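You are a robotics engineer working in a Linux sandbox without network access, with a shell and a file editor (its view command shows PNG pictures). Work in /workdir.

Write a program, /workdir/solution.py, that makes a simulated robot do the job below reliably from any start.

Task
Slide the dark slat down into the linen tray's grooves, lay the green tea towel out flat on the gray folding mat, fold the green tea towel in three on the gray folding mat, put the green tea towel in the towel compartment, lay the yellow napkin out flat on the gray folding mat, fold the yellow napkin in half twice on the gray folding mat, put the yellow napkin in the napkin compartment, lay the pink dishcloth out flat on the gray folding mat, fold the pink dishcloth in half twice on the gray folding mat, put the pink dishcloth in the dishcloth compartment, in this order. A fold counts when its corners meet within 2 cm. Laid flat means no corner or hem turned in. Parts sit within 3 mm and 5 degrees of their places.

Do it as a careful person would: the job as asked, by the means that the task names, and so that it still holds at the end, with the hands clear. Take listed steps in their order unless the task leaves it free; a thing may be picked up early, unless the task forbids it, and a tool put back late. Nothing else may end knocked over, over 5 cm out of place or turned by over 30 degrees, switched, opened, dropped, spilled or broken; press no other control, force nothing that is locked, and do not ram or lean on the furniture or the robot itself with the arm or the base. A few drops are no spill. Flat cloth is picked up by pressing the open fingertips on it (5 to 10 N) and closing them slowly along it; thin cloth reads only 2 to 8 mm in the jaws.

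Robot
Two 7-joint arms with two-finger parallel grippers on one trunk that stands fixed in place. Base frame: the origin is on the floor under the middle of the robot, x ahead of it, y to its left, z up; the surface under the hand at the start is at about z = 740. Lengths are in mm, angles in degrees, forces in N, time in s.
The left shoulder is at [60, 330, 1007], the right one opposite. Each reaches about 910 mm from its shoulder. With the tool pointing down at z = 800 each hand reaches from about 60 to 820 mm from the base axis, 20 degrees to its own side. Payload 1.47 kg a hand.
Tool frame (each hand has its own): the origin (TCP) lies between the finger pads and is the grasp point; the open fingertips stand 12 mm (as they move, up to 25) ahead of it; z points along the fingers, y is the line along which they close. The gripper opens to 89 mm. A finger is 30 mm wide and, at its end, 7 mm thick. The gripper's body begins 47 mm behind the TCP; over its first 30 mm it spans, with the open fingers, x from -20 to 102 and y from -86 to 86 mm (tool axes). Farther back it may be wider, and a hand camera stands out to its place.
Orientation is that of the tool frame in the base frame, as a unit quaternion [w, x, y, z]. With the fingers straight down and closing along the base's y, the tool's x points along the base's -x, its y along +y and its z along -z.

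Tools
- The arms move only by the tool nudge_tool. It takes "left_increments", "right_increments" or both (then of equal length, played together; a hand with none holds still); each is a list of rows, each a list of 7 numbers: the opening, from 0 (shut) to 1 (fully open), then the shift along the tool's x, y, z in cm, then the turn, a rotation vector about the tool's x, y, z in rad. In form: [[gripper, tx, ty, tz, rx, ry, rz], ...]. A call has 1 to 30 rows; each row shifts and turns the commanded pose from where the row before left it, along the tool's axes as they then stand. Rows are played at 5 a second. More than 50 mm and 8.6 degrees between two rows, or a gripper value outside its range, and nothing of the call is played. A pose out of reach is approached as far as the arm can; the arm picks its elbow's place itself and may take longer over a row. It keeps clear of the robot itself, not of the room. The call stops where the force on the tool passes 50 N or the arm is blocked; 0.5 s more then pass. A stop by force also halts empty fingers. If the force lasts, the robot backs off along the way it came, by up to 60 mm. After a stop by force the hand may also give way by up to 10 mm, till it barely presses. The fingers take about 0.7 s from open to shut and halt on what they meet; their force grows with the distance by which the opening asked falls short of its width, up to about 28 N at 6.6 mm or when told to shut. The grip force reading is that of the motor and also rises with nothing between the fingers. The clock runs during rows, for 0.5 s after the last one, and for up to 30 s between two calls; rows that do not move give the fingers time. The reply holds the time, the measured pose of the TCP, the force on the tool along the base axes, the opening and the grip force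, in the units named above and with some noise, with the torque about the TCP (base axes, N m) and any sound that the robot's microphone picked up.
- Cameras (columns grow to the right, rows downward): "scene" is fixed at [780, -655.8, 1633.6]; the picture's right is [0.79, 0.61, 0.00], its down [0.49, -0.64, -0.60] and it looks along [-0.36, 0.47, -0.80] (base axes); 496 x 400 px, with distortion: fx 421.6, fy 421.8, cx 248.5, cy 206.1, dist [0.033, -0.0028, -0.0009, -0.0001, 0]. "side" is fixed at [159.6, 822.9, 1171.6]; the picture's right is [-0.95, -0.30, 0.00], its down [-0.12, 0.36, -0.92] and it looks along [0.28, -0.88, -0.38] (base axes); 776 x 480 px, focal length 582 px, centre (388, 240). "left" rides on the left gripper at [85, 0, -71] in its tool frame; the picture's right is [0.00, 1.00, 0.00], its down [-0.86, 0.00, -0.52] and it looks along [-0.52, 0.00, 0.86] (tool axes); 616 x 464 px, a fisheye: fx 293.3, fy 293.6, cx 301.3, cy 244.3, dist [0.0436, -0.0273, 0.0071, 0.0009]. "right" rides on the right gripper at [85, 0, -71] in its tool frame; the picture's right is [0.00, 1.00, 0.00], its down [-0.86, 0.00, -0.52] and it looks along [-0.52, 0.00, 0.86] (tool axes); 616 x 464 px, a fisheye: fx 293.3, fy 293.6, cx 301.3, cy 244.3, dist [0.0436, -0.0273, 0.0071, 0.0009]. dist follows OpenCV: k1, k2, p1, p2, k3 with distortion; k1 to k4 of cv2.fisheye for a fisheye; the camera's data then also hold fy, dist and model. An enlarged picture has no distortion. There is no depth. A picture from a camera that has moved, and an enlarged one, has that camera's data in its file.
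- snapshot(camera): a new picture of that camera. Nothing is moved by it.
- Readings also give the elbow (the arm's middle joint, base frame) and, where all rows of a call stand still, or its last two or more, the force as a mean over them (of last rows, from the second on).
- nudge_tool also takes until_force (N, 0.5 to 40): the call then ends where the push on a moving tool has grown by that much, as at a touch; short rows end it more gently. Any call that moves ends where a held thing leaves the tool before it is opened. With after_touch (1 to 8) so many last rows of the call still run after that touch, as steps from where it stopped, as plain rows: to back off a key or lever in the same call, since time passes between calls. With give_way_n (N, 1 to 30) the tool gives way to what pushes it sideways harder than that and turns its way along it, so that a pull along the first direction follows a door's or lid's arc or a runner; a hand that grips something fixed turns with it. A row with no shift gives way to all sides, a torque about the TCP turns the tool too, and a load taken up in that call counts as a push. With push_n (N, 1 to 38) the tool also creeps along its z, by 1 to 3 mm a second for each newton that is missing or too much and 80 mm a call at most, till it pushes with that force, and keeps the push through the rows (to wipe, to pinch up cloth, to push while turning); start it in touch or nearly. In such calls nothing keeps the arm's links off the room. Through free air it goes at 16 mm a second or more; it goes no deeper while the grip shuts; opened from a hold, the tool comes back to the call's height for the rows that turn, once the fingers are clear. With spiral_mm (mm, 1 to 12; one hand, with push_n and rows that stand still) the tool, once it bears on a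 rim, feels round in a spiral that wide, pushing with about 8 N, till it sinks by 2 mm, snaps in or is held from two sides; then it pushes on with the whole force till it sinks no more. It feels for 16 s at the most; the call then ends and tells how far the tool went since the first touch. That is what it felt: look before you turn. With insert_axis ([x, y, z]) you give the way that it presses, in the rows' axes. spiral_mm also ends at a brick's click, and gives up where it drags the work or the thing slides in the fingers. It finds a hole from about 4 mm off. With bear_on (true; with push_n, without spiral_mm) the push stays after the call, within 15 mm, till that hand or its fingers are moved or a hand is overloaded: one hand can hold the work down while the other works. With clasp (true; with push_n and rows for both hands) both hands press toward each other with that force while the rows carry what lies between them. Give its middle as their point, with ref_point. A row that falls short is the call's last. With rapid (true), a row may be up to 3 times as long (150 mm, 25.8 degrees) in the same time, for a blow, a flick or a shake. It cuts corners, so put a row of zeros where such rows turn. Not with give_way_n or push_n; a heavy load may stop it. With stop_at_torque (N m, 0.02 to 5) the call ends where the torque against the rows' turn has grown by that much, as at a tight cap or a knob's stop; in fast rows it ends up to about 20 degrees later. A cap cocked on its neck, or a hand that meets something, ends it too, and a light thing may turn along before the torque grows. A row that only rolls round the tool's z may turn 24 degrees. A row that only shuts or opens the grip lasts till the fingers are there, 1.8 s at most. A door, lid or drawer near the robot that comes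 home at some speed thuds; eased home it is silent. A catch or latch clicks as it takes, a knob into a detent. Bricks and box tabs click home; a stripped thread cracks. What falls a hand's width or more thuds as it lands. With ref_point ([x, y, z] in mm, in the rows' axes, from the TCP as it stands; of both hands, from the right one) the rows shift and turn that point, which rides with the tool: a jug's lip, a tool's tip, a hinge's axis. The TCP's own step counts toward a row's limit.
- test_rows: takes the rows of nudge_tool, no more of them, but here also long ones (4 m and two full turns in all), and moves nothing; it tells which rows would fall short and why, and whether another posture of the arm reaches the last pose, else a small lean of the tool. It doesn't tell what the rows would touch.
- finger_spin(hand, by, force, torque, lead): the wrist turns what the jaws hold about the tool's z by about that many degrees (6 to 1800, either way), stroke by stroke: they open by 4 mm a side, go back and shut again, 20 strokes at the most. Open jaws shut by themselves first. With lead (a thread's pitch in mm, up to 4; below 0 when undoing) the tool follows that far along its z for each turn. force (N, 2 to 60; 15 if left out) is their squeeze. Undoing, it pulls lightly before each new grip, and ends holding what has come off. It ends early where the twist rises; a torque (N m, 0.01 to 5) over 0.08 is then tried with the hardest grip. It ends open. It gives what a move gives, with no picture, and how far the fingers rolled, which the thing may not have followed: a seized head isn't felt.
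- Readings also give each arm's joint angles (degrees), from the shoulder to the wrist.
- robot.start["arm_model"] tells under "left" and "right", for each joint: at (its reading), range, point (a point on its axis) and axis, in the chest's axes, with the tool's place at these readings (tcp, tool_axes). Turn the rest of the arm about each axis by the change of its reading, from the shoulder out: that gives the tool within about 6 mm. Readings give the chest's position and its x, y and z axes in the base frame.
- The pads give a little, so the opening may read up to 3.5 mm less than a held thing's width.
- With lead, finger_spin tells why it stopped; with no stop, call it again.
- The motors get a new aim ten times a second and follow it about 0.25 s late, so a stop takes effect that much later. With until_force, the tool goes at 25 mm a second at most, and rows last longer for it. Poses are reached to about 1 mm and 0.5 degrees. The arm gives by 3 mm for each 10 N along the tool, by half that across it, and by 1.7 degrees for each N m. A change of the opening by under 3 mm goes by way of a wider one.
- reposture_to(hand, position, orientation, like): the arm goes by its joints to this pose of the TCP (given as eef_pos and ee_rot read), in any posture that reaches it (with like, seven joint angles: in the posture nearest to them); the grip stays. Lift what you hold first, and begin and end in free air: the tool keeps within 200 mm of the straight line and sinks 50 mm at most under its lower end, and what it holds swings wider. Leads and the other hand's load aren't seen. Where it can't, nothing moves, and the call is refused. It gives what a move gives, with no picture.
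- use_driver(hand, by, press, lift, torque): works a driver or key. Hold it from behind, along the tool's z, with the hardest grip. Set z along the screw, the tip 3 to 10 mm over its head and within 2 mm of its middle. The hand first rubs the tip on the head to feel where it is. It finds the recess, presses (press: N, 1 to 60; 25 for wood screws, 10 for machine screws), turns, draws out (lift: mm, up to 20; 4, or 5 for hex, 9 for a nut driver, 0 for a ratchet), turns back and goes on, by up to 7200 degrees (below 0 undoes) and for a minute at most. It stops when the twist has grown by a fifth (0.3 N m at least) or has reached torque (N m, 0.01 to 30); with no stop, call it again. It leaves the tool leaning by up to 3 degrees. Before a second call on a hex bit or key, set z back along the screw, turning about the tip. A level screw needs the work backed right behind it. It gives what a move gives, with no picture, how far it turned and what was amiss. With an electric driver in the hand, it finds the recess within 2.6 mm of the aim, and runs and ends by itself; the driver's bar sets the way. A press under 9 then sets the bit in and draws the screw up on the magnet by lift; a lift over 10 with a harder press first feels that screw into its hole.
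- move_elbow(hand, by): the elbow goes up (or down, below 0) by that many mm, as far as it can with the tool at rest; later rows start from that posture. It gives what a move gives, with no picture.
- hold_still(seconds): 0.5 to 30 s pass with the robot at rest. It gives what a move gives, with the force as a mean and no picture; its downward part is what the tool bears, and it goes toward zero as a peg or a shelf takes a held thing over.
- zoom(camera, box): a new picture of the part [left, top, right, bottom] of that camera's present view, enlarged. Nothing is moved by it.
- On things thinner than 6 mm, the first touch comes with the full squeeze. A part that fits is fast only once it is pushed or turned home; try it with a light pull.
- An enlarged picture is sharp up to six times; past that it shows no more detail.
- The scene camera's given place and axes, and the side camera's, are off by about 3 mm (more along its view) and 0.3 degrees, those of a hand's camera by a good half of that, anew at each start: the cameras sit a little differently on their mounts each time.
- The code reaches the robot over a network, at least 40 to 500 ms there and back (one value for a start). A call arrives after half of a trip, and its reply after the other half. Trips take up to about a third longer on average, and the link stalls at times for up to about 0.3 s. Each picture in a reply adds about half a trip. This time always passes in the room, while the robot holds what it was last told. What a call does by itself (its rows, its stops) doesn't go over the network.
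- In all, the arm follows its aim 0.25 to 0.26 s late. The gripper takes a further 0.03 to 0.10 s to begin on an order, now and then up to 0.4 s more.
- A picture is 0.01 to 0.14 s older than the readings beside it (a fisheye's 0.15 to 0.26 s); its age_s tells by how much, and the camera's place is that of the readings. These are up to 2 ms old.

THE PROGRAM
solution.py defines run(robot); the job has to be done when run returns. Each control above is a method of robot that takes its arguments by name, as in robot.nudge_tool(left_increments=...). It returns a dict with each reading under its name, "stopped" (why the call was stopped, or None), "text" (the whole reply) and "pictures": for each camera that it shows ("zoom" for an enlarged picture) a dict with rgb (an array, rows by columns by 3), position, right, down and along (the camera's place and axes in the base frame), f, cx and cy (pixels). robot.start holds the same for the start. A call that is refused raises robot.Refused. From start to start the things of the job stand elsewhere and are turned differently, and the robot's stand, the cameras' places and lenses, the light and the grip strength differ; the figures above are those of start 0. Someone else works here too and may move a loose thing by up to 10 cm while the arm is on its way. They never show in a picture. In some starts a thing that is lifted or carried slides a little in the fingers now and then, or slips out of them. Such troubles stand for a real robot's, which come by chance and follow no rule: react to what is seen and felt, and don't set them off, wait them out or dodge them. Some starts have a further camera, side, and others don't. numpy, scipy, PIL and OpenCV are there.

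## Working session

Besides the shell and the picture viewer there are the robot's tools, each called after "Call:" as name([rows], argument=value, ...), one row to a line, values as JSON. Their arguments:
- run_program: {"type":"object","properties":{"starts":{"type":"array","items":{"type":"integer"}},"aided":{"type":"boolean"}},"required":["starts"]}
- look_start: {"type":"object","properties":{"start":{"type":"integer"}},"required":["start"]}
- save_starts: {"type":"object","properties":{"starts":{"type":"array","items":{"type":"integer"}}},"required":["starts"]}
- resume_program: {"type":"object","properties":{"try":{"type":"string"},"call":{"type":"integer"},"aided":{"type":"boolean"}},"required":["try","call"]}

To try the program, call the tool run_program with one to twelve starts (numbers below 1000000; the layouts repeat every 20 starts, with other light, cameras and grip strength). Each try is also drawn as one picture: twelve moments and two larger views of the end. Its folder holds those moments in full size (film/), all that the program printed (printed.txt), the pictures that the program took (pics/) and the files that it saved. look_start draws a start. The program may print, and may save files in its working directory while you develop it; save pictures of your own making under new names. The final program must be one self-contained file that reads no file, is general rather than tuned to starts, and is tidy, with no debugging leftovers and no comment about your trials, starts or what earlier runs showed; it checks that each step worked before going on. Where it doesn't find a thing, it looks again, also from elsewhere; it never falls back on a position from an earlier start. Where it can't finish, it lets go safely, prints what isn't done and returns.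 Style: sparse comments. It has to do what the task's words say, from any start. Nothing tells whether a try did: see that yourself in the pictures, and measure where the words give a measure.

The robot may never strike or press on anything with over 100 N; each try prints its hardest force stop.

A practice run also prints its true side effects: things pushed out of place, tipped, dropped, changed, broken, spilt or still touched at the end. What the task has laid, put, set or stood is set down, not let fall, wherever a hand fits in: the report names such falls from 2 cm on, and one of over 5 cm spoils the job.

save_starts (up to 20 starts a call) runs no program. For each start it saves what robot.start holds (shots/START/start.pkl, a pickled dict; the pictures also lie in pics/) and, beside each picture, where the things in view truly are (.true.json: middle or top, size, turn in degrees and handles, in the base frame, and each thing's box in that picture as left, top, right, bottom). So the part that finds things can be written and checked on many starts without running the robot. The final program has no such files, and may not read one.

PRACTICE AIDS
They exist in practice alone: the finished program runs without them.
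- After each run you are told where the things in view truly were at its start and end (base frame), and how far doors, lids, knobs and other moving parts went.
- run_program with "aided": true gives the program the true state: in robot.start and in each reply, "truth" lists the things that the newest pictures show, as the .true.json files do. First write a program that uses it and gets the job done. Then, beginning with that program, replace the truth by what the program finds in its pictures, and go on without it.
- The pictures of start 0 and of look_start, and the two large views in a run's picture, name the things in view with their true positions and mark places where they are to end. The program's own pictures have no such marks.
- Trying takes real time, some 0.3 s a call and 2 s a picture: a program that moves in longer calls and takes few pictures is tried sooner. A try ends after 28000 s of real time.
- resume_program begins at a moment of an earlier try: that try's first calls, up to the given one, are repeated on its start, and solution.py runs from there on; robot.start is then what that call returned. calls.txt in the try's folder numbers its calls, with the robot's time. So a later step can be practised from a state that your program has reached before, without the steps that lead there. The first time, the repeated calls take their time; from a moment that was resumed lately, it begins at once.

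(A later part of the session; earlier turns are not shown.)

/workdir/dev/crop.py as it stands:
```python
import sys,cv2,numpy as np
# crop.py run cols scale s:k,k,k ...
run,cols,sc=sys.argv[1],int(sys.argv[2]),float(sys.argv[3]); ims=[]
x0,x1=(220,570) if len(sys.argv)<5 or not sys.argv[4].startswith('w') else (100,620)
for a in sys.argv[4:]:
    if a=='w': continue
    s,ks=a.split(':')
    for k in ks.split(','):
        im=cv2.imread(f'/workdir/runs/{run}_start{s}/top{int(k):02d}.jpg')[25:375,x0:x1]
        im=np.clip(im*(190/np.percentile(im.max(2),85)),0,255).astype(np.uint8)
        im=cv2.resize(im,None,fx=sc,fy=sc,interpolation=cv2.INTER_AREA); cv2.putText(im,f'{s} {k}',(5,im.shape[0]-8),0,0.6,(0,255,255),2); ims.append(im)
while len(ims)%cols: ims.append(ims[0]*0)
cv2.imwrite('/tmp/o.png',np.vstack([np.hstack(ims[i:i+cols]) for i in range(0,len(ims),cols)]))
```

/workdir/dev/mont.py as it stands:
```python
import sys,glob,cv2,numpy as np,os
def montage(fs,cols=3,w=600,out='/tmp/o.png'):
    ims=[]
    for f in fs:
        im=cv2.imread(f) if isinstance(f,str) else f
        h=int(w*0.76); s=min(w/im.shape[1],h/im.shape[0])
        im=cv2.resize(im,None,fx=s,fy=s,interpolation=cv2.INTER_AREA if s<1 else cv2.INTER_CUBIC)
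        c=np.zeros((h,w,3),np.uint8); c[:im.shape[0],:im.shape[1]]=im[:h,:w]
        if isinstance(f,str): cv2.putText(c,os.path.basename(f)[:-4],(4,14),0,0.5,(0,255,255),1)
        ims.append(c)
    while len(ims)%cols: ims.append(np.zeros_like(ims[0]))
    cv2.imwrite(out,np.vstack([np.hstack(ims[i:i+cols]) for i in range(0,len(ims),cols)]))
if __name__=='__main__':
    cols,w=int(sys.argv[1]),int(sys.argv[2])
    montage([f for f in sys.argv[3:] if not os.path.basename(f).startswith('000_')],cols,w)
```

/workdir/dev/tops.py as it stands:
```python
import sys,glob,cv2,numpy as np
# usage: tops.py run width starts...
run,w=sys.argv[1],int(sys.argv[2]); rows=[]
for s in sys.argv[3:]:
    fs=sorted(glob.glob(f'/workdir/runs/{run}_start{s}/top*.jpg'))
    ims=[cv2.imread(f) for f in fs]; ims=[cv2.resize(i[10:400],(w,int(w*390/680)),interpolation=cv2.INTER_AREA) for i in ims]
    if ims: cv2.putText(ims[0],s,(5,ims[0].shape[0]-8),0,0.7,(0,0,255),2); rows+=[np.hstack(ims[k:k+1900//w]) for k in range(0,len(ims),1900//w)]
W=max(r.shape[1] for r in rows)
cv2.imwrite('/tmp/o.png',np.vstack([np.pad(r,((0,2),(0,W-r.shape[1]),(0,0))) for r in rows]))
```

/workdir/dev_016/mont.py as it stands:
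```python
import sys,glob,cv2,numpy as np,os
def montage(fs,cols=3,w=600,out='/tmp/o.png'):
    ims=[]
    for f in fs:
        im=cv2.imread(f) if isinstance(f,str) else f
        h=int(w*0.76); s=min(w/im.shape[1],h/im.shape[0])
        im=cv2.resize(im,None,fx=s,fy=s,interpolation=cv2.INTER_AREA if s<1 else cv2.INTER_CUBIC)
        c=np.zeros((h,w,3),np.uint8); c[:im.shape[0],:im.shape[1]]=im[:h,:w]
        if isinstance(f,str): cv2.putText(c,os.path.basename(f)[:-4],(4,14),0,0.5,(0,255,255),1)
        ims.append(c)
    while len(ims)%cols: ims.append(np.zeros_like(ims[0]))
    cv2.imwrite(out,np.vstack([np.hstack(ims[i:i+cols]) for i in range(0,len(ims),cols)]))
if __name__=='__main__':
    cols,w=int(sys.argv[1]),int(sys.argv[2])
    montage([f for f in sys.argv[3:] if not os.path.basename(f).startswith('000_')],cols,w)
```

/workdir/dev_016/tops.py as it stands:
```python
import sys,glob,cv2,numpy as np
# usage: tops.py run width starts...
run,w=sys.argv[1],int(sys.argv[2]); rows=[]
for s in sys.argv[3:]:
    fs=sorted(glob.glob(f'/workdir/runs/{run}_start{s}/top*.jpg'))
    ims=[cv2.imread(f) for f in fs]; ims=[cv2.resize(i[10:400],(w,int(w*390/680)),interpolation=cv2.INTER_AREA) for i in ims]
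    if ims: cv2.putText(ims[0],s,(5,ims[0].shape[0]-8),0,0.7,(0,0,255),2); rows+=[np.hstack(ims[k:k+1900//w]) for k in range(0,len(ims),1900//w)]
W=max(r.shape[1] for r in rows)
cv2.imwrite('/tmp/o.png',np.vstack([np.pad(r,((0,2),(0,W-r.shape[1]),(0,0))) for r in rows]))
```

```bash
cd /workdir; ls -la --time-style=full-iso runs | awk '{print $7, $9}' | cut -c1-8,19- | tr '\n' ';' | cut -c1-2500; echo; for s in 0 13; do grep -n -B6 -A2 "STOP" runs/017_start$s/log.txt | grep -v "row's line" | cut -c1-260 | tail -28; done
```

```text
 ;21:44:53 .;21:37:46 ..;16:22:32 002_start0;16:28:10 003_start0;16:33:34 004_start1;16:35:10 004_start2;16:35:58 004_start3;16:59:17 005_start0;17:00:25 005_start1;17:00:02 005_start10;16:55:48 005_start11;16:59:42 005_start2;17:02:17 005_start3;17:00:24 005_start4;16:59:18 005_start5;16:59:12 005_start6;16:59:41 005_start7;16:58:31 005_start8;17:01:20 005_start9;17:36:47 006_start0;17:27:40 006_start1;17:25:18 006_start10;17:26:18 006_start11;17:36:15 006_start2;17:36:13 006_start3;17:32:44 006_start4;17:31:59 006_start5;17:37:35 006_start6;17:34:17 006_start7;17:33:29 006_start8;17:30:49 006_start9;17:52:06 007_start5;18:01:39 008_start4;18:06:51 009_start5;18:15:01 010_start0;18:17:13 010_start1;18:16:18 010_start10;18:17:21 010_start11;18:16:10 010_start2;18:15:05 010_start3;18:16:17 010_start4;18:17:30 010_start5;18:17:29 010_start6;18:16:02 010_start7;18:14:49 010_start8;18:14:51 010_start9;18:33:51 011_start0;18:33:51 011_start1;18:33:27 011_start10;18:32:05 011_start11;18:30:53 011_start2;18:33:56 011_start3;18:32:17 011_start4;18:32:13 011_start5;18:33:54 011_start6;18:27:43 011_start7;18:26:11 011_start8;18:32:30 011_start9;19:04:34 012_start0;18:50:48 012_start1;18:53:02 012_start10;19:04:18 012_start11;19:02:19 012_start2;19:04:25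 012_start3;18:53:01 012_start4;18:59:58 012_start5;19:06:27 012_start6;18:53:06 012_start7;19:01:36 012_start8;18:52:03 012_start9;19:36:57 013_start20;19:34:20 013_start21;19:39:23 013_start22;19:39:38 013_start23;19:47:15 013_start24;19:33:19 013_start25;19:39:08 013_start26;19:34:44 013_start27;19:40:00 013_start28;19:42:02 013_start29;20:03:54 014_start22;20:00:36 014_start23;19:58:58 014_start26;20:04:44 014_start29;19:54:46 014_start30;20:05:39 014_start31;20:01:51 014_start32;19:57:59 014_start33;21:26:41 016_start30;21:21:14 016_start34;21:22:03 016_start35;21:25:17 016_start36;21:28:37 016_start37;21:29:19 016_start38;21:28:15 016_start39;21:29:27 016_start40;21:27:15 016_start41;21:25:32 016_start42;22:19:20 017_start0;22:19:39 017_start1;22:10:54 017_start11;22:20:47 017_start12;22:20:14 017_start13;22:14:15 017_start15;22:14:14 017_start19;22:18:10 017_start3;22:15:29 017_start36;22:15:13 017_start46;22:15:19 017_start52;22:16:56 017_start7;

220-TRAY [ 2.2 -0.2] -0.0 0.99
--
224-  316.6 n7 l [288, 141, 746, 208, -9, -5, 36] err [1.1, -0.5, 0.9, 0.1] F [0.4, -0.1, 0.4] w 36.3 q [41, -4, -6, 160, 17, 30, 48] | r [433, -134, 743, -152, 0, 0, 36] err [0.1, 0.5, 1.2, -0.2] F [-1.0, -0.9, 3.7] w 36.1 q [38, 13, -10, 139, 4, 28, -2] 
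225-  317.8 n3 l [288, 141, 744, 208, -9, -5, 36] err [1.6, -0.4, 1.9, 0.1] F [-0.7, 0.5, 3.9] w 36.3 q [41, -4, -6, 160, 18, 30, 48] | r [433, -134, 743, -152, 0, 0, 36] err [0.1, 0.5, 1.2, -0.2] F [-1.2, -0.4, 4.1] w 36.1 q [38, 13, -10, 139, 4, 28, -2] 
226-PRESS [('left', np.float64(3.9)), ('right', np.float64(4.1))]
227-  320.2 n6 l [297, 124, 743, 208, -9, -5, 0] err [2.1, -0.3, 2.6, -0.1] F [-2.5, 2.4, 8.8] w 3.7 q [42, -1, -5, 156, 18, 30, 48] | r [424, -117, 743, -152, 0, 0, 0] err [2.0, -0.5, 2.4, -0.2] F [0.1, -3.0, 5.6] w 10.2 q [39, 13, -9, 139, 4, 28, 0] 
228-PINCH [('left', 3.7), ('right', 10.2)]
229-  322.4 n7 l [396, 128, 1013, 180, 0, 0, 0] err [0.3, 0.1, 0.4, -0.0] F [-0.7, -0.3, 0.5] w 3.7 q [42, -17, -10, 123, -3, 74, 34] | r [396, -140, 1013, -180, 0, 0, 0] err [-0.4, -0.3, -0.8, -0.1] F [0.1, 0.0, 0.2] w 8.9 q [40, -18, -9, 124, -3, 74, 32] 
231-STRETCH 376 True 3.7 8.1
232-  327.5 n6 l [217, 129, 1013, 180, -25, 0, 0] err [1.2, 0.2, 0.6, -0.0] F [0.1, -0.7, 1.0] w 3.7 q [44, -27, -6, 130, 13, 96, 38] | r [217, -247, 1013, -180, -25, 0, 0] err [-1.3, 0.4, -0.3, -0.1] F [-0.1, 0.9, -0.2] w 8.1 q [36, -39, -14, 138, 2, 103, 27]
--
241-  339.6 n4 l [511, 147, 834, 176, 0, 0, 36] err [1.3, 1.6, 0.5, 0.1] F [-0.6, 0.2, -0.1] w 36.3 q [35, 12, -13, 122, 4, 47, 15] | r [339, -139, 834, -212, 0, 0, 36] err [-0.3, 2.8, -1.4, 0.2] F [-0.1, 0.0, 0.2] w 36.0 q [36, -15, -1, 152, 0, 42, 67] 
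242-  341.9 n7 l [511, 147, 743, 176, 0, 0, 36] err [1.7, 0.5, 2.2, 0.1] F [-0.5, 0.1, 2.5] w 36.3 q [35, 22, -13, 124, 9, 34, 11] | r [339, -139, 743, -212, 0, 0, 36] err [0.7, 1.5, 1.2, 0.2] F [-1.4, -0.8, 4.8] w 36.0 q [35, 1, -1, 156, 0, 23, 67] 
243-PRESS [('left', np.float64(2.5)), ('right', np.float64(4.8))]
244-  343.7 n6 l [510, 128, 742, 176, 0, 0, 0] err [2.8, 2.2, 3.7, 0.4] F [-0.2, 2.8, 7.4] w 9.5 q [37, 23, -13, 123, 9, 34, 13] | r [350, -123, 743, -212, 0, 0, 0] err [1.5, 1.4, 2.4, -0.1] F [-0.7, -0.8, 6.9] w 3.3 q [36, 3, 0, 152, 0, 24, 68] 
245-PINCH [('left', 9.5), ('right', 3.3)]
246-  346.5 n10 l [396, 141, 1013, 180, 0, 0, 0] err [1.6, 0.5, -0.1, 0.2] F [0.1, 0.3, -0.1] w 9.5 q [35, -18, -5, 124, -2, 74, 31] | r [396, -153, 1013, -180, 0, 0, 0] err [-0.8, 0.1, -0.8, -0.0] F [0.5, -0.7, -0.4] w 3.3 q [39, -20, -9, 125, -3, 74, 31] 
248-STRETCH 320 True 9.5 2.8
249-  350.0 n6 l [586, 129, 1048, 180, 0, 0, 0] err [0.8, 0.7, -0.3, 0.2] F [0.2, -1.5, 0.0] w 9.5 q [28, 18, -10, 77, 3, 86, 19] | r [586, -190, 1048, -180, 0, 0, 0] err [0.9, 0.3, -1.0, -0.1] F [-0.5, 1.8, -0.3] w 2.8 q [30, 14, -18, 83, 4, 83, 12] 
--
258-  362.3 n5 l [293, 120, 834, 213, 0, 0, 36] err [0.2, -0.6, -1.9, 0.2] F [0.1, -0.1, 0.5] w 35.8 q [33, -21, 9, 157, 4, 43, 72] | r [506, -206, 834, -147, 0, 0, 36] err [0.0, -0.6, -0.8, -0.1] F [-0.1, -0.3, -0.1] w 36.0 q [33, 8, -18, 128, 3, 45, -20] 
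259-  364.8 n7 l [293, 120, 743, 213, 0, 0, 36] err [2.1, -2.6, 2.4, 0.1] F [-1.5, 0.4, 10.4] w 33.5 q [31, -3, 11, 160, 2, 22, 74] | r [506, -206, 743, -147, 0, 0, 36] err [0.7, 0.6, 2.0, -0.2] F [-0.8, -1.2, 4.5] w 36.6 q [31, 19, -15, 130, 10, 32, -24] 
260-PRESS [('left', np.float64(10.4)), ('right', np.float64(4.5))]
261-  367.2 n6 l [304, 104, 745, 213, 0, 0, 0] err [1.5, -1.0, 1.8, 0.2] F [-2.4, 3.7, 9.9] w 5.5 q [31, 0, 12, 157, 0, 24, 76] | r [495, -190, 743, -147, 0, 0, 0] err [2.2, -0.5, 2.5, -0.3] F [1.8, -2.9, 6.5] w 3.8 q [33, 18, -15, 131, 9, 31, -21] 
262-PINCH [('left', 5.5), ('right', 3.8)]
263-  369.4 n7 l [396, 130, 1013, 180, 0, 0, 0] err [0.2, -2.4, -1.2, 0.1] F [0.4, 0.0, 0.3] w 3.3 q [33, -17, -2, 123, -1, 74, 32] | r [396, -216, 1013, -180, 0, 0, 0] err [-0.4, -1.3, -1.1, -0.1] F [-0.5, -0.8, -0.5] w 3.1 q [34, -26, -13, 130, -6, 75, 24] 
265-STRETCH 412 True 3.3 3.1
266-  373.7 n6 l [217, 140, 1013, 180, -25, 0, 0] err [0.7, -1.1, -2.0, 0.2] F [-0.1, -2.2, 0.1] w 3.3 q [35, -28, 0, 132, 14, 97, 34] | r [217, -272, 1013, -180, -25, 0, 0] err [-0.3, 0.6, -1.4, -0.2] F [0.4, 2.2, 0.1] w 3.1 q [31, -41, -14, 138, 0, 104, 22] 
221-TRAY [ 3.3 -1.3] -0.2 0.99
--
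244-  321.0 n3 l [440, 99, 741, 174, 0, 0, 36] err [-3.0, 1.5, 3.2, -0.3] F [-0.2, 1.0, 1.9] w 36.2 q [48, 16, -16, 135, 9, 30, 19] | r [399, -280, 743, -186, 0, 0, 36] err [0.3, -0.3, 1.4, 0.2] F [-1.0, 0.0, 3.5] w 35.9 q [26, 1, -18, 155, 1, 24, 14] 
245-  322.1 n3 l [440, 99, 739, 174, 0, 0, 36] err [-2.5, 1.1, 4.9, -0.3] F [-1.8, 1.6, 6.9] w 36.6 q [48, 16, -16, 135, 9, 30, 18] | r [399, -280, 743, -186, 0, 0, 36] err [0.3, -0.3, 1.4, 0.2] F [-0.8, 0.3, 3.1] w 35.9 q [26, 1, -18, 155, 1, 24, 14] 
246-PRESS [('left', np.float64(6.9)), ('right', np.float64(3.1))]
247-  324.4 n6 l [438, 80, 740, 174, 0, 0, 0] err [-0.9, 1.6, 5.2, 0.1] F [-0.4, 3.2, 5.6] w 7.2 q [50, 17, -16, 133, 8, 30, 21] | r [401, -261, 743, -186, 0, 0, 0] err [0.9, -0.8, 2.8, -0.3] F [0.0, -2.2, 5.8] w 7.6 q [28, 2, -16, 154, 1, 24, 17] 
248-PINCH [('left', 7.2), ('right', 7.6)]
249-  326.6 n7 l [395, 101, 1013, 180, 0, 0, 0] err [-2.4, 2.2, 2.5, -0.3] F [0.4, 0.6, 0.3] w 7.2 q [50, -15, -13, 120, -4, 75, 38] | r [396, -238, 1013, -180, 0, 0, 0] err [0.8, 1.2, 0.4, -0.3] F [0.3, -0.2, 0.1] w 3.1 q [31, -26, -12, 130, -6, 76, 21] 
251-STRETCH 432 True 2.1 3.1
252-  331.4 n6 l [215, 147, 1013, 180, -25, 0, 0] err [-0.8, 2.1, 1.6, -0.3] F [0.1, -2.3, -1.0] w 2.1 q [52, -31, -15, 133, 9, 96, 40] | r [217, -286, 1013, -180, -25, 0, 0] err [0.9, -1.2, -0.9, -0.1] F [-0.7, 2.8, 0.2] w 3.1 q [28, -40, -14, 138, -1, 105, 1
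--
262-  345.1 n7 l [346, -10, 743, 229, 0, 0, 36] err [-1.9, 0.7, 1.9, -0.2] F [-0.0, -0.0, -0.2] w 35.4 q [49, 16, 1, 135, -1, 30, 100] | r [507, -291, 743, -122, 0, 0, 36] err [2.4, -1.2, 2.3, -0.1] F [0.4, -0.5, 4.0] w 36.6 q [33, 19, -27, 133, 16, 31, -65] 
263-  346.3 n3 l [346, -10, 741, 229, 0, 0, 36] err [-2.0, 0.6, 3.2, -0.2] F [-0.8, 0.8, 2.4] w 35.4 q [49, 16, 1, 135, -1, 30, 100] | r [507, -291, 743, -122, 0, 0, 36] err [2.4, -1.2, 2.3, -0.1] F [0.5, -0.7, 3.8] w 36.6 q [33, 19, -27, 133, 16, 31, -65] 
264-PRESS [('left', np.float64(2.4)), ('right', np.float64(3.8))]
265-  348.0 n6 l [360, -23, 740, 229, 0, 0, 0] err [-0.5, 0.1, 4.8, -0.2] F [0.2, 0.6, 5.4] w 3.0 q [48, 18, 1, 131, 0, 31, 99] | r [491, -281, 743, -122, 0, 0, 0] err [3.7, -0.9, 3.4, -0.2] F [2.8, -1.4, 7.0] w 4.7 q [34, 16, -27, 136, 15, 30, -63] 
266-PINCH [('left', 3.0), ('right', 4.7)]
267-  350.8 n10 l [395, 74, 1013, 180, 0, 0, 0] err [-3.6, -0.6, 3.5, -0.0] F [0.0, -0.2, 0.4] w 2.7 q [39, -12, -2, 117, 0, 75, 38] | r [396, -211, 1013, -180, 0, 0, 0] err [0.7, -1.4, -0.8, 0.1] F [-0.5, 0.3, -0.7] w 4.7 q [45, -26, -21, 128, -9, 76, 28] 
269-STRETCH 328 True 2.7 4.7
270-  354.4 n6 l [584, 127, 1048, 180, 0, 0, 0] err [-0.6, 3.2, 0.2, -0.0] F [-0.1, -1.2, -0.5] w 2.7 q [28, 18, -10, 77, 3, 86, 19] | r [586, -200, 1048, -180, 0, 0, 0] err [-0.7, 0.0, -2.3, 0.1] F [0.2, 1.6, -0.3] w 4.7 q [39, 14, -30, 84, 7, 84, 8] 
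--
280-  367.9 n7 l [510, 137, 743, 181, 0, 0, 36] err [-0.1, -1.7, 1.6, 0.1] F [-0.8, -0.4, 1.4] w 35.7 q [34, 23, -11, 124, 7, 34, 19] | r [463, -210, 743, -190, 0, 0, 36] err [0.6, -0.0, 1.5, -0.1] F [-1.7, -0.2, 5.1] w 36.4 q [41, 14, -24, 139, 11, 29, 19] 
281-  369.0 n3 l [510, 137, 741, 181, 0, 0, 36] err [-0.1, -1.9, 3.4, 0.1] F [-1.1, -0.4, 4.4] w 35.7 q [34, 23, -11, 124, 7, 34, 19] | r [463, -210, 743, -190, 0, 0, 36] err [0.6, -0.0, 1.5, -0.1] F [-1.5, -0.6, 5.2] w 36.4 q [41, 14, -24, 139, 11, 29, 19] 
282-PRESS [('left', np.float64(4.4)), ('right', np.float64(5.2))]
283-  370.8 n6 l [510, 118, 741, 181, 0, 0, 0] err [1.7, 0.9, 4.0, 0.2] F [0.2, 2.7, 7.0] w 2.9 q [36, 24, -11, 122, 7, 35, 21] | r [466, -191, 743, -190, 0, 0, 0] err [0.9, -1.1, 2.3, 0.0] F [-0.5, -2.0, 4.5] w 3.0 q [42, 15, -23, 137, 11, 30, 20] 
284-PINCH [('left', 2.9), ('right', 3.0)]
285-  373.1 n8 l [394, 117, 1013, 180, 0, 0, 0] err [-0.8, -0.9, -0.3, -0.1] F [-0.4, 0.3, 0.4] w 2.9 q [39, -16, -5, 122, -2, 74, 34] | r [396, -191, 1013, -180, 0, 0, 0] err [-1.0, -0.3, 1.6, -0.1] F [0.1, 0.7, 0.1] w 3.0 q [46, -24, -19, 127, -8, 76, 30] 
287-STRETCH 329 True 2.9 3.0
288-  376.4 n6 l [215, 125, 1013, 180, -25, 0, 0] err [-0.7, -1.4, 0.7, 0.2] F [-1.1, 0.0, -0.9] w 2.9 q [41, -27, -3, 131, 14, 96, 38] | r [217, -203, 1013, -180, -25, 0, 0] err [2.0, -0.8, 1.4, -0.3] F [0.1, 0.0, -0.2] w 3.0 q [46, -36, -16, 135, 4, 100, 34]
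```

```bash
cd /workdir; python3 dev/tops.py 017 270 3 7 11 15 19 36 46 52
```

```text
(no output)
```

View /tmp/o.png

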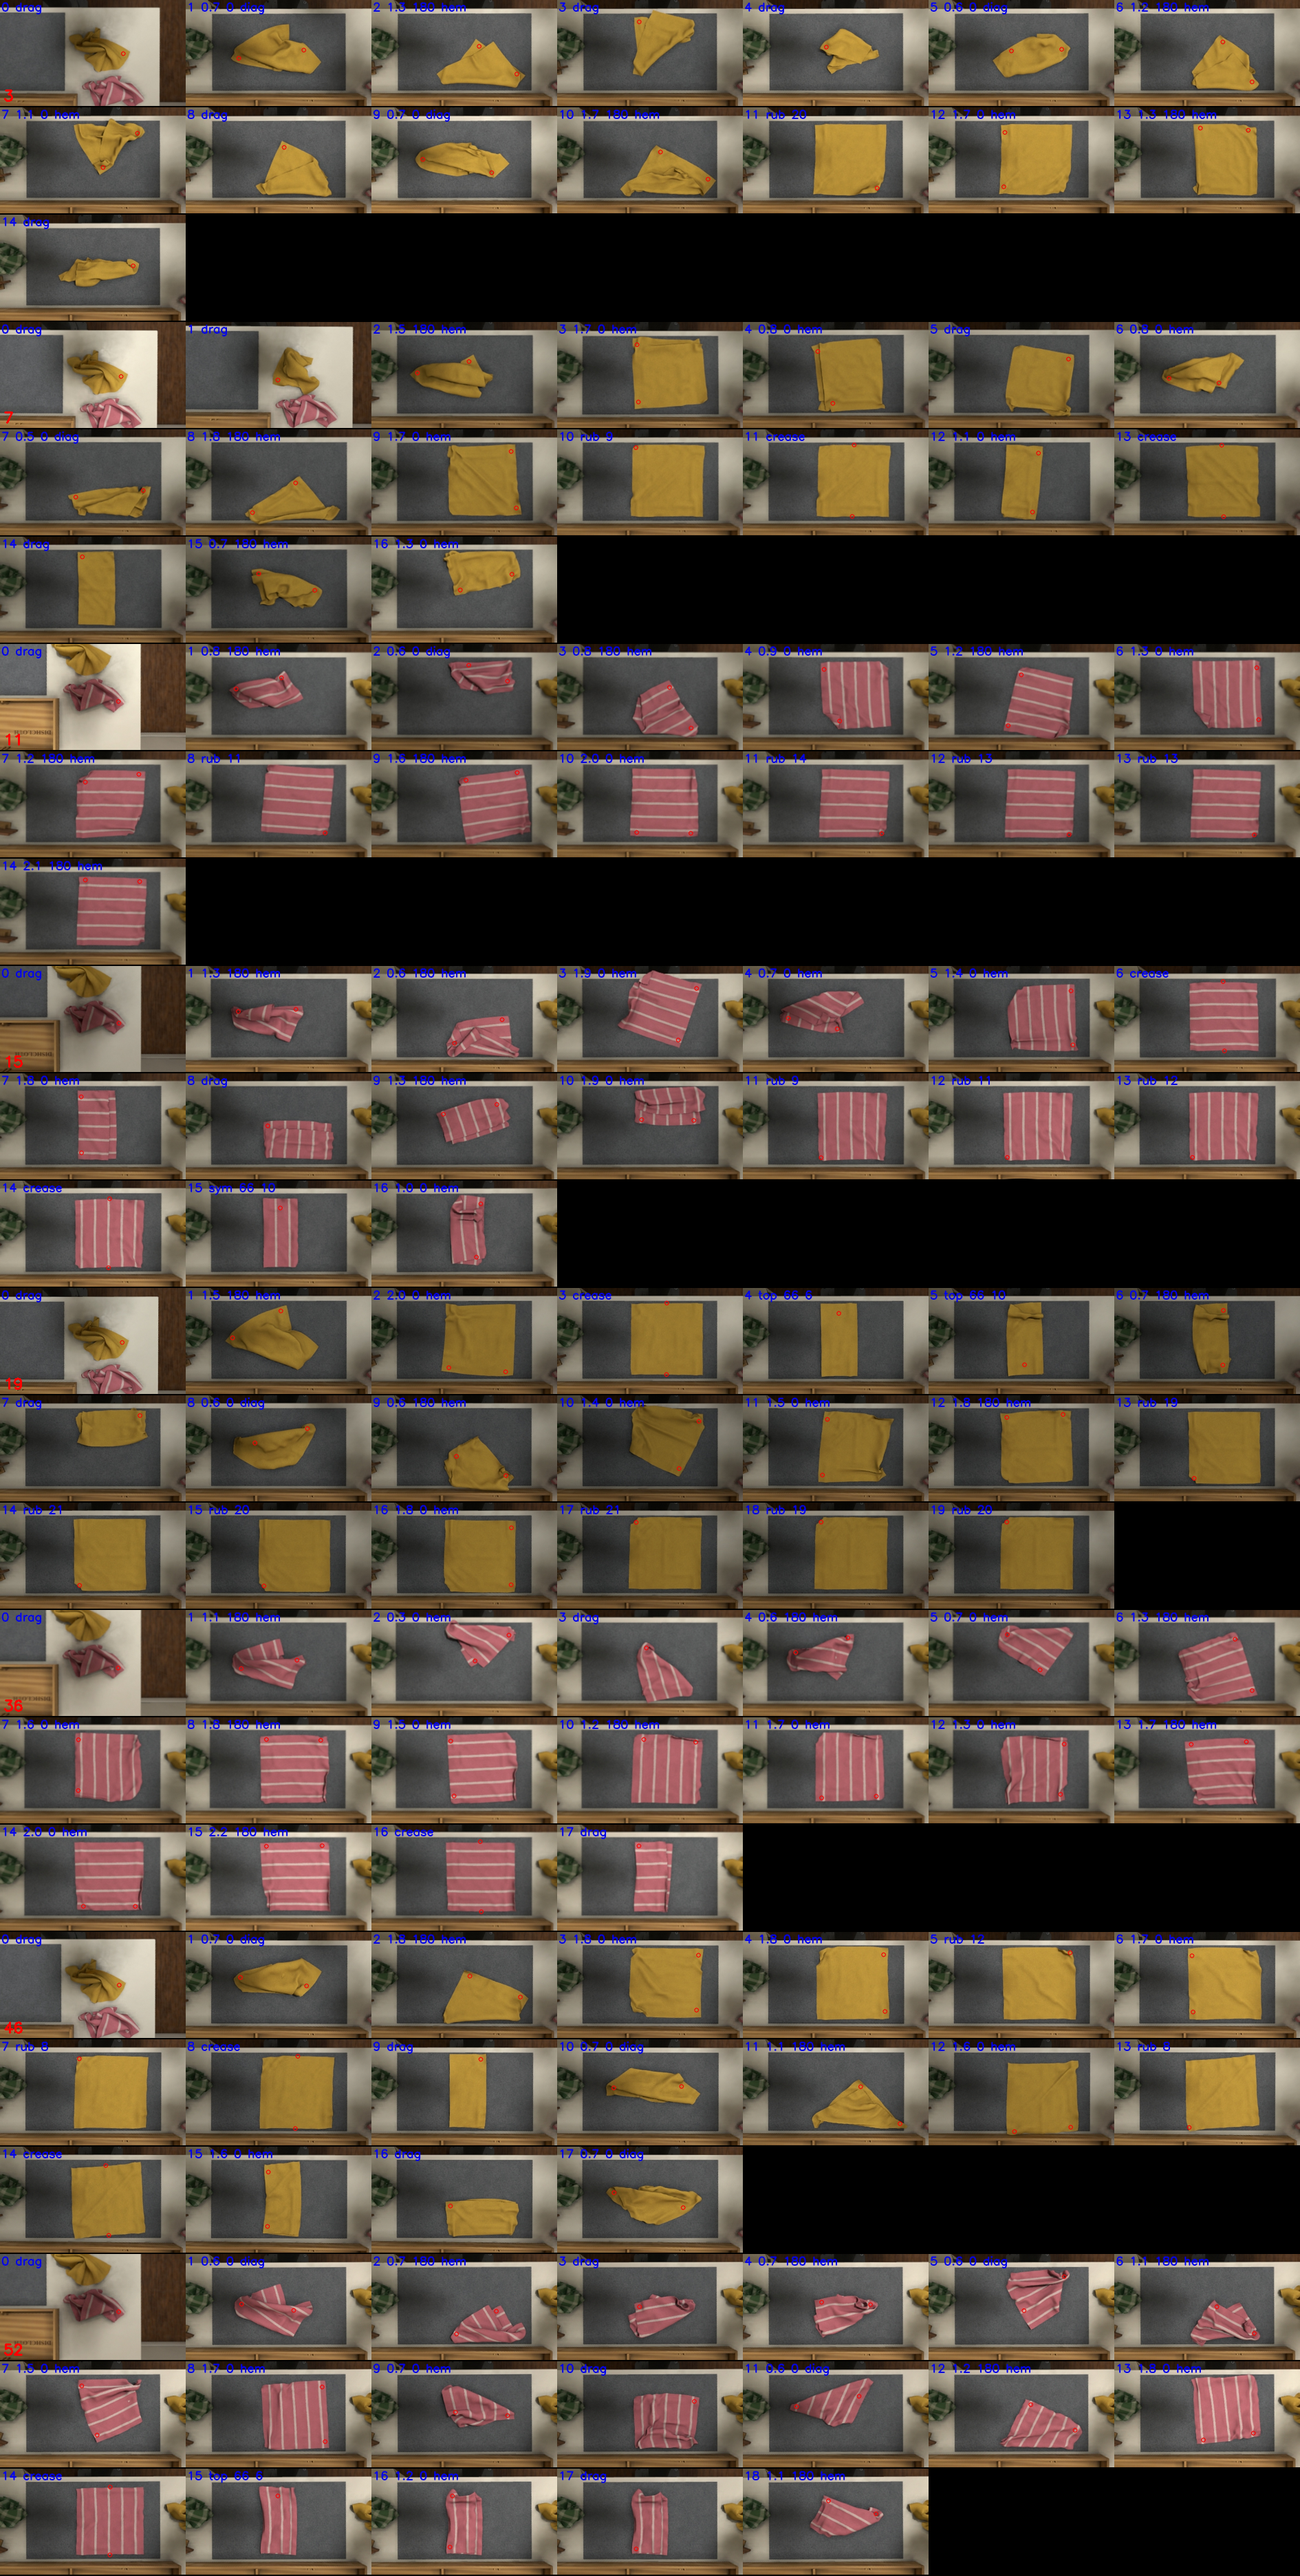

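```bash
cd /workdir; ls runs/017_start19/ear* runs/017_start11/ear* runs/017_start46/ear* runs/017_start15/ear* | sed 's/runs.017_start//' | tr '\n' ' '; python3 dev/mont.py 7 270 runs/017_start19/ear* runs/017_start11/ear* runs/017_start46/ear*; grep -h "STOP" runs/017_start*/log.txt | grep -v "row's line" | grep -v "astray\|reposture" | cut -c1-420
```

```text
11/ear09_236.jpg 11/ear09_251.jpg 11/ear12_304.jpg 11/ear12_323.jpg 11/ear13_323.jpg 11/ear13_339.jpg 11/ear14_339.jpg 11/ear14_355.jpg 15/ear12_289.jpg 15/ear12_299.jpg 15/ear13_299.jpg 15/ear13_313.jpg 15/ear14_313.jpg 15/ear14_324.jpg 19/ear14_288.jpg 19/ear14_300.jpg 19/ear15_300.jpg 19/ear15_311.jpg 19/ear16_311.jpg 19/ear16_321.jpg 19/ear18_343.jpg 19/ear18_360.jpg 19/ear19_360.jpg 19/ear19_374.jpg 19/ear20_374.jpg 46/ear06_127.jpg 46/ear06_136.jpg 46/ear08_161.jpg 46/ear08_175.jpg 46/ear14_290.jpg 46/ear14_301.jpg   178.4 n10 r [330, 107, 740, -91, 3, 0, 0] err [-37.1, 1.2, -2.2, 1.3] F [1.3, -1.2, 3.8] w 68.3 q [100, 31, -38, 120, 30, 39, -50] STOP stopped in row 9 (right hand): the force on the tool passed its limit at 52 N (the readings are from after the stop); the commanded pose is now the measured one // right joints allow a turn about the tool's z of: [240.0, -190.0] / stops so far: 1, the hardest at 52 N / stopped in r
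  179.7 n5 l [400, 290, 980, 180, 0, 0, 40] err [0.2, -1.1, 1.5, -0.2] F [0.0, -0.7, 0.4] w 40.0 q [-5, -27, 10, 136, 5, 71, 2] | r [293, 108, 900, -89, 0, -1, 40] err [1.0, 1.1, -117.8, 0.0] F [0.8, -1.1, -0.6] w 39.1 q [102, 25, -42, 120, 23, 43, -45] STOP stopped in row 4 (right hand): the held thing left the tool; the commanded pose is now the measured one // left joints allow a turn about the tool's z of: [250.0
  371.6 n5 l [401, 293, 981, 180, 0, 0, 40] err [-0.6, -1.5, 1.4, -0.2] F [-0.2, -1.2, 0.3] w 39.5 q [24, -27, -15, 136, -7, 71, 13] | r [305, 108, 900, -90, 4, 0, 40] err [7.3, 3.6, -99.1, -0.8] F [0.6, 1.7, 4.1] w 39.6 q [66, 16, -4, 122, -4, 38, -25] STOP stopped in row 4 (right hand): the held thing left the tool; the commanded pose is now the measured one // left joints allow a turn about the tool's z of: [250.0
  158.4 n8 r [311, 97, 743, -90, 4, 0, 0] err [-25.0, -0.2, 4.2, 0.9] F [1.2, -0.1, 4.0] w 8.0 q [105, 27, -41, 126, 26, 34, -45] STOP stopped in row 6 (right hand): the force on the tool passed its limit at 50 N (the readings are from after the stop); the commanded pose is now the measured one // right joints allow a turn about the tool's z of: [240.0, -190.0] / stops so far: 1, the hardest at 50 N / stopped in row 
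  98.6 n11 l [392, 70, 999, 180, 0, 0, 0] err [-86.2, 21.6, -193.8, 69.9] F [-1.5, -1.5, 1.8] w 2.4 q [44, -11, 0, 154, 0, 36, 114] | r [392, -89, 999, -180, 0, 0, 0] err [68.7, 131.7, -190.9, 69.8] F [0.0, 0.3, 4.3] w 0.2 q [16, 27, 30, 109, -18, 48, -15] STOP stopped in row 4 (right hand): the held thing left the tool; the commanded pose is now the measured one // left joints allow a turn about the tool's z of: [30
  266.7 n7 l [394, 57, 999, 180, 0, 0, 0] err [110.2, -1.3, -207.6, 1.6] F [-0.1, -1.5, 0.7] w 0.0 q [48, 22, -17, 116, 9, 42, 27] | r [394, -100, 999, -180, 0, 0, 0] err [112.5, 2.5, -207.5, 1.4] F [0.9, 0.0, 0.9] w 2.3 q [29, 18, -1, 121, 0, 40, 26] STOP stopped in row 3 (left hand): the held thing left the tool; the commanded pose is now the measured one // left joints allow a turn about the tool's z of: [250.0, -
  18.7 n25 l [400, 164, 1103, 9, 0, 0, 0] err [5.1, 139.0, -84.2, 112.4] F [-1.0, -0.7, 1.4] w 0.4 q [37, -29, -25, 129, -12, 78, -42] STOP stopped in row 11 (left hand): the held thing left the tool; the commanded pose is now the measured one // left joints allow a turn about the tool's z of: [200.0, -300.0] / stopped in row 11 (left hand): the held thing left the tool; the commanded pose is now the measured one
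```

View /tmp/o.png

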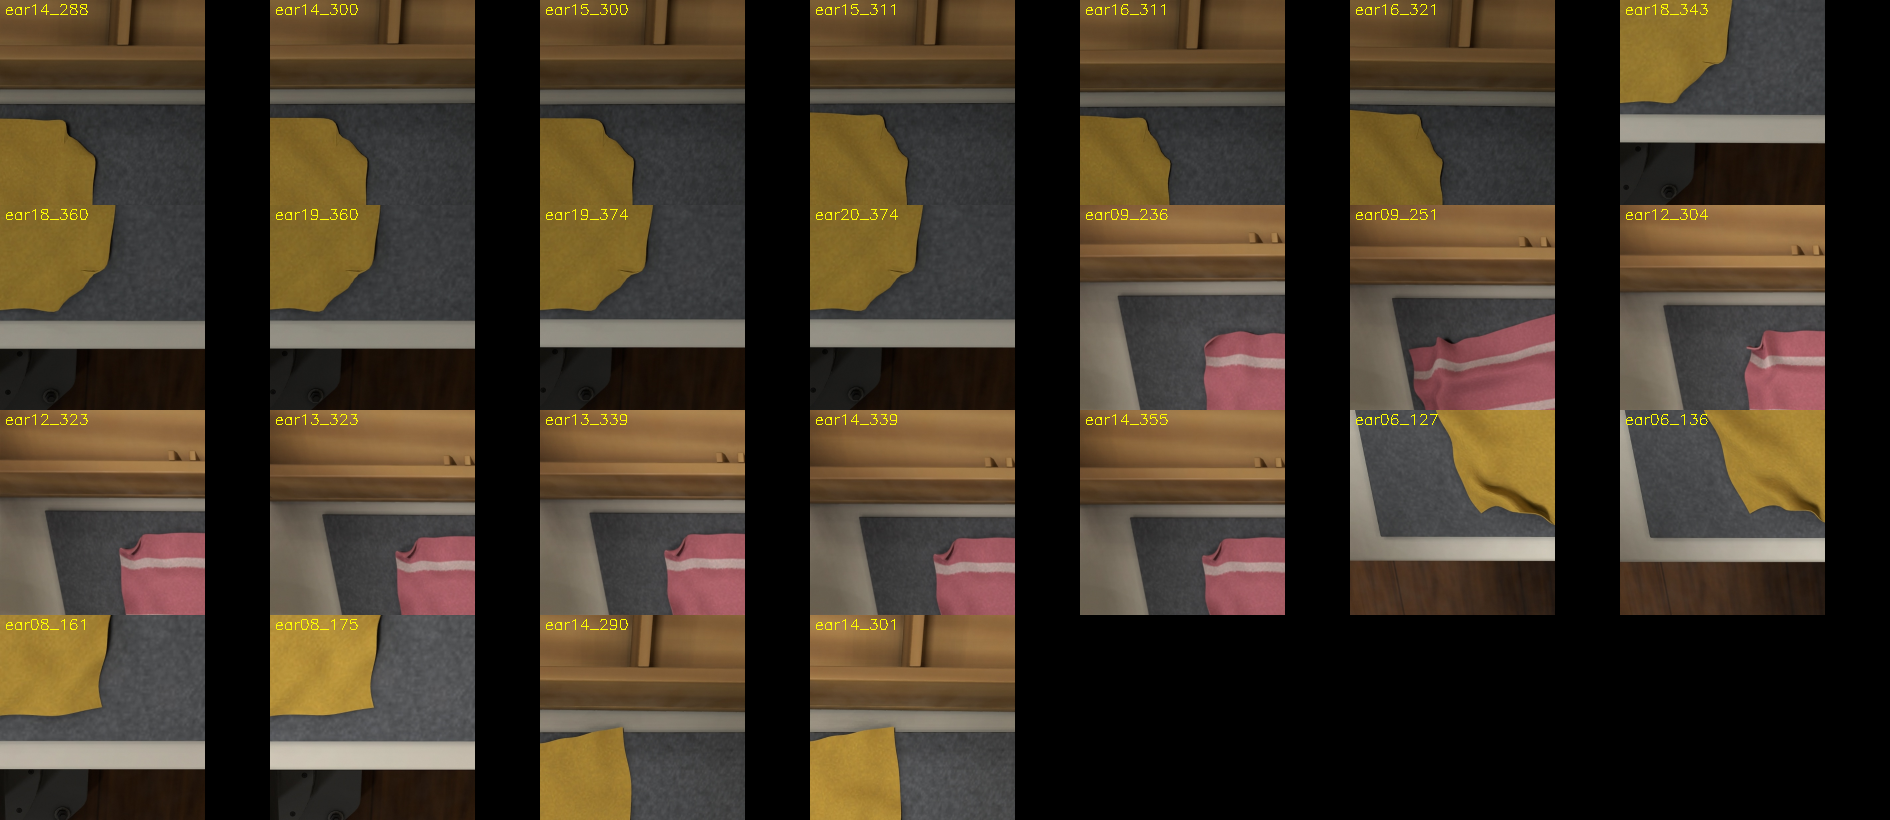

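```bash
cd /workdir; python3 dev/crop.py 017 5 1.05 15:6,7,14,15 36:16,17 52:14,15 7:11,12,13,14 46:8,9,14,15 19:3,4; grep -h -A1 "SAVE.*crease" runs/017_start{15,36,52,7,46,19}/log.txt >/dev/null; for s in 15 36 52 7 46 19; do grep "LOOK\|SAVE\|PINCH" runs/017_start$s/log.txt | grep -B1 -A2 crease | cut -c1-110; done
```

```text
LOOK pink area 65030.0 True [250. 257. 257. 254.] misfit 6.0 [393.  -9.] yaw 0
SAVE 6 crease
PINCH [('left', 7.0), ('right', 2.0)]
LOOK pink area 37167.0 True [141. 259. 143. 259.] misfit 5.9 [398. -54.] yaw 1
--
LOOK pink area 64268.0 True [257. 257. 247. 250.] misfit 11.5 [402. -10.] yaw -0
SAVE 14 crease
PINCH [('left', 2.5), ('right', 2.9)]
LOOK pink area 33812.0 True [132. 257. 129. 256.] misfit 8.0 [400. -62.] yaw -1
LOOK pink area 65826.0 True [257. 258. 250. 258.] misfit 4.6 [402.  -9.] yaw -0
SAVE 16 crease
PINCH [('left', 2.6), ('right', 2.4)]
LOOK pink area 35215.0 True [261. 127. 262. 140.] misfit 7.5 [402. -60.] yaw -2
LOOK pink area 62725.0 True [248. 250. 250. 249.] misfit 3.2 [402.  -5.] yaw 1
SAVE 14 crease
PINCH [('left', 8.2), ('right', 3.3)]
LOOK pink area 33433.0 True [133. 250. 131. 251.] misfit 8.1 [400. -66.] yaw -3
LOOK yellow area 69207.0 True [264. 261. 263. 261.] misfit 6.7 [400.  -6.] yaw -2
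SAVE 11 crease
PINCH [('left', 2.3), ('right', 2.5)]
LOOK yellow area 35881.0 True [266. 132. 273. 133.] misfit 9.6 [404. -69.] yaw -5
--
LOOK yellow area 68848.0 True [264. 264. 257. 262.] misfit 6.4 [402. -13.] yaw 0
SAVE 13 crease
PINCH [('left', 1.8), ('right', 2.1)]
LOOK yellow area 36494.0 True [135. 266. 134. 272.] misfit 5.9 [401. -57.] yaw 1
LOOK yellow area 70402.0 True [265. 267. 268. 260.] misfit 7.2 [407.  -2.] yaw -3
SAVE 8 crease
PINCH [('left', 2.0), ('right', 2.5)]
LOOK yellow area 36566.0 True [268. 133. 273. 135.] misfit 6.1 [401. -55.] yaw 0
--
LOOK yellow area 67354.0 True [255. 256. 265. 258.] misfit 7.4 [410. -15.] yaw 5
SAVE 14 crease
PINCH [('left', 2.2), ('right', 2.1)]
LOOK yellow area 35183.0 True [252. 131. 280. 132.] misfit 8.6 [405. -53.] yaw -0
LOOK yellow area 69442.0 True [260. 264. 265. 261.] misfit 3.4 [397.  -7.] yaw -1
SAVE 3 crease
PINCH [('left', 1.9), ('right', 2.0)]
LOOK yellow area 36200.0 True [134. 267. 133. 269.] misfit 4.1 [400. -56.] yaw 1
```

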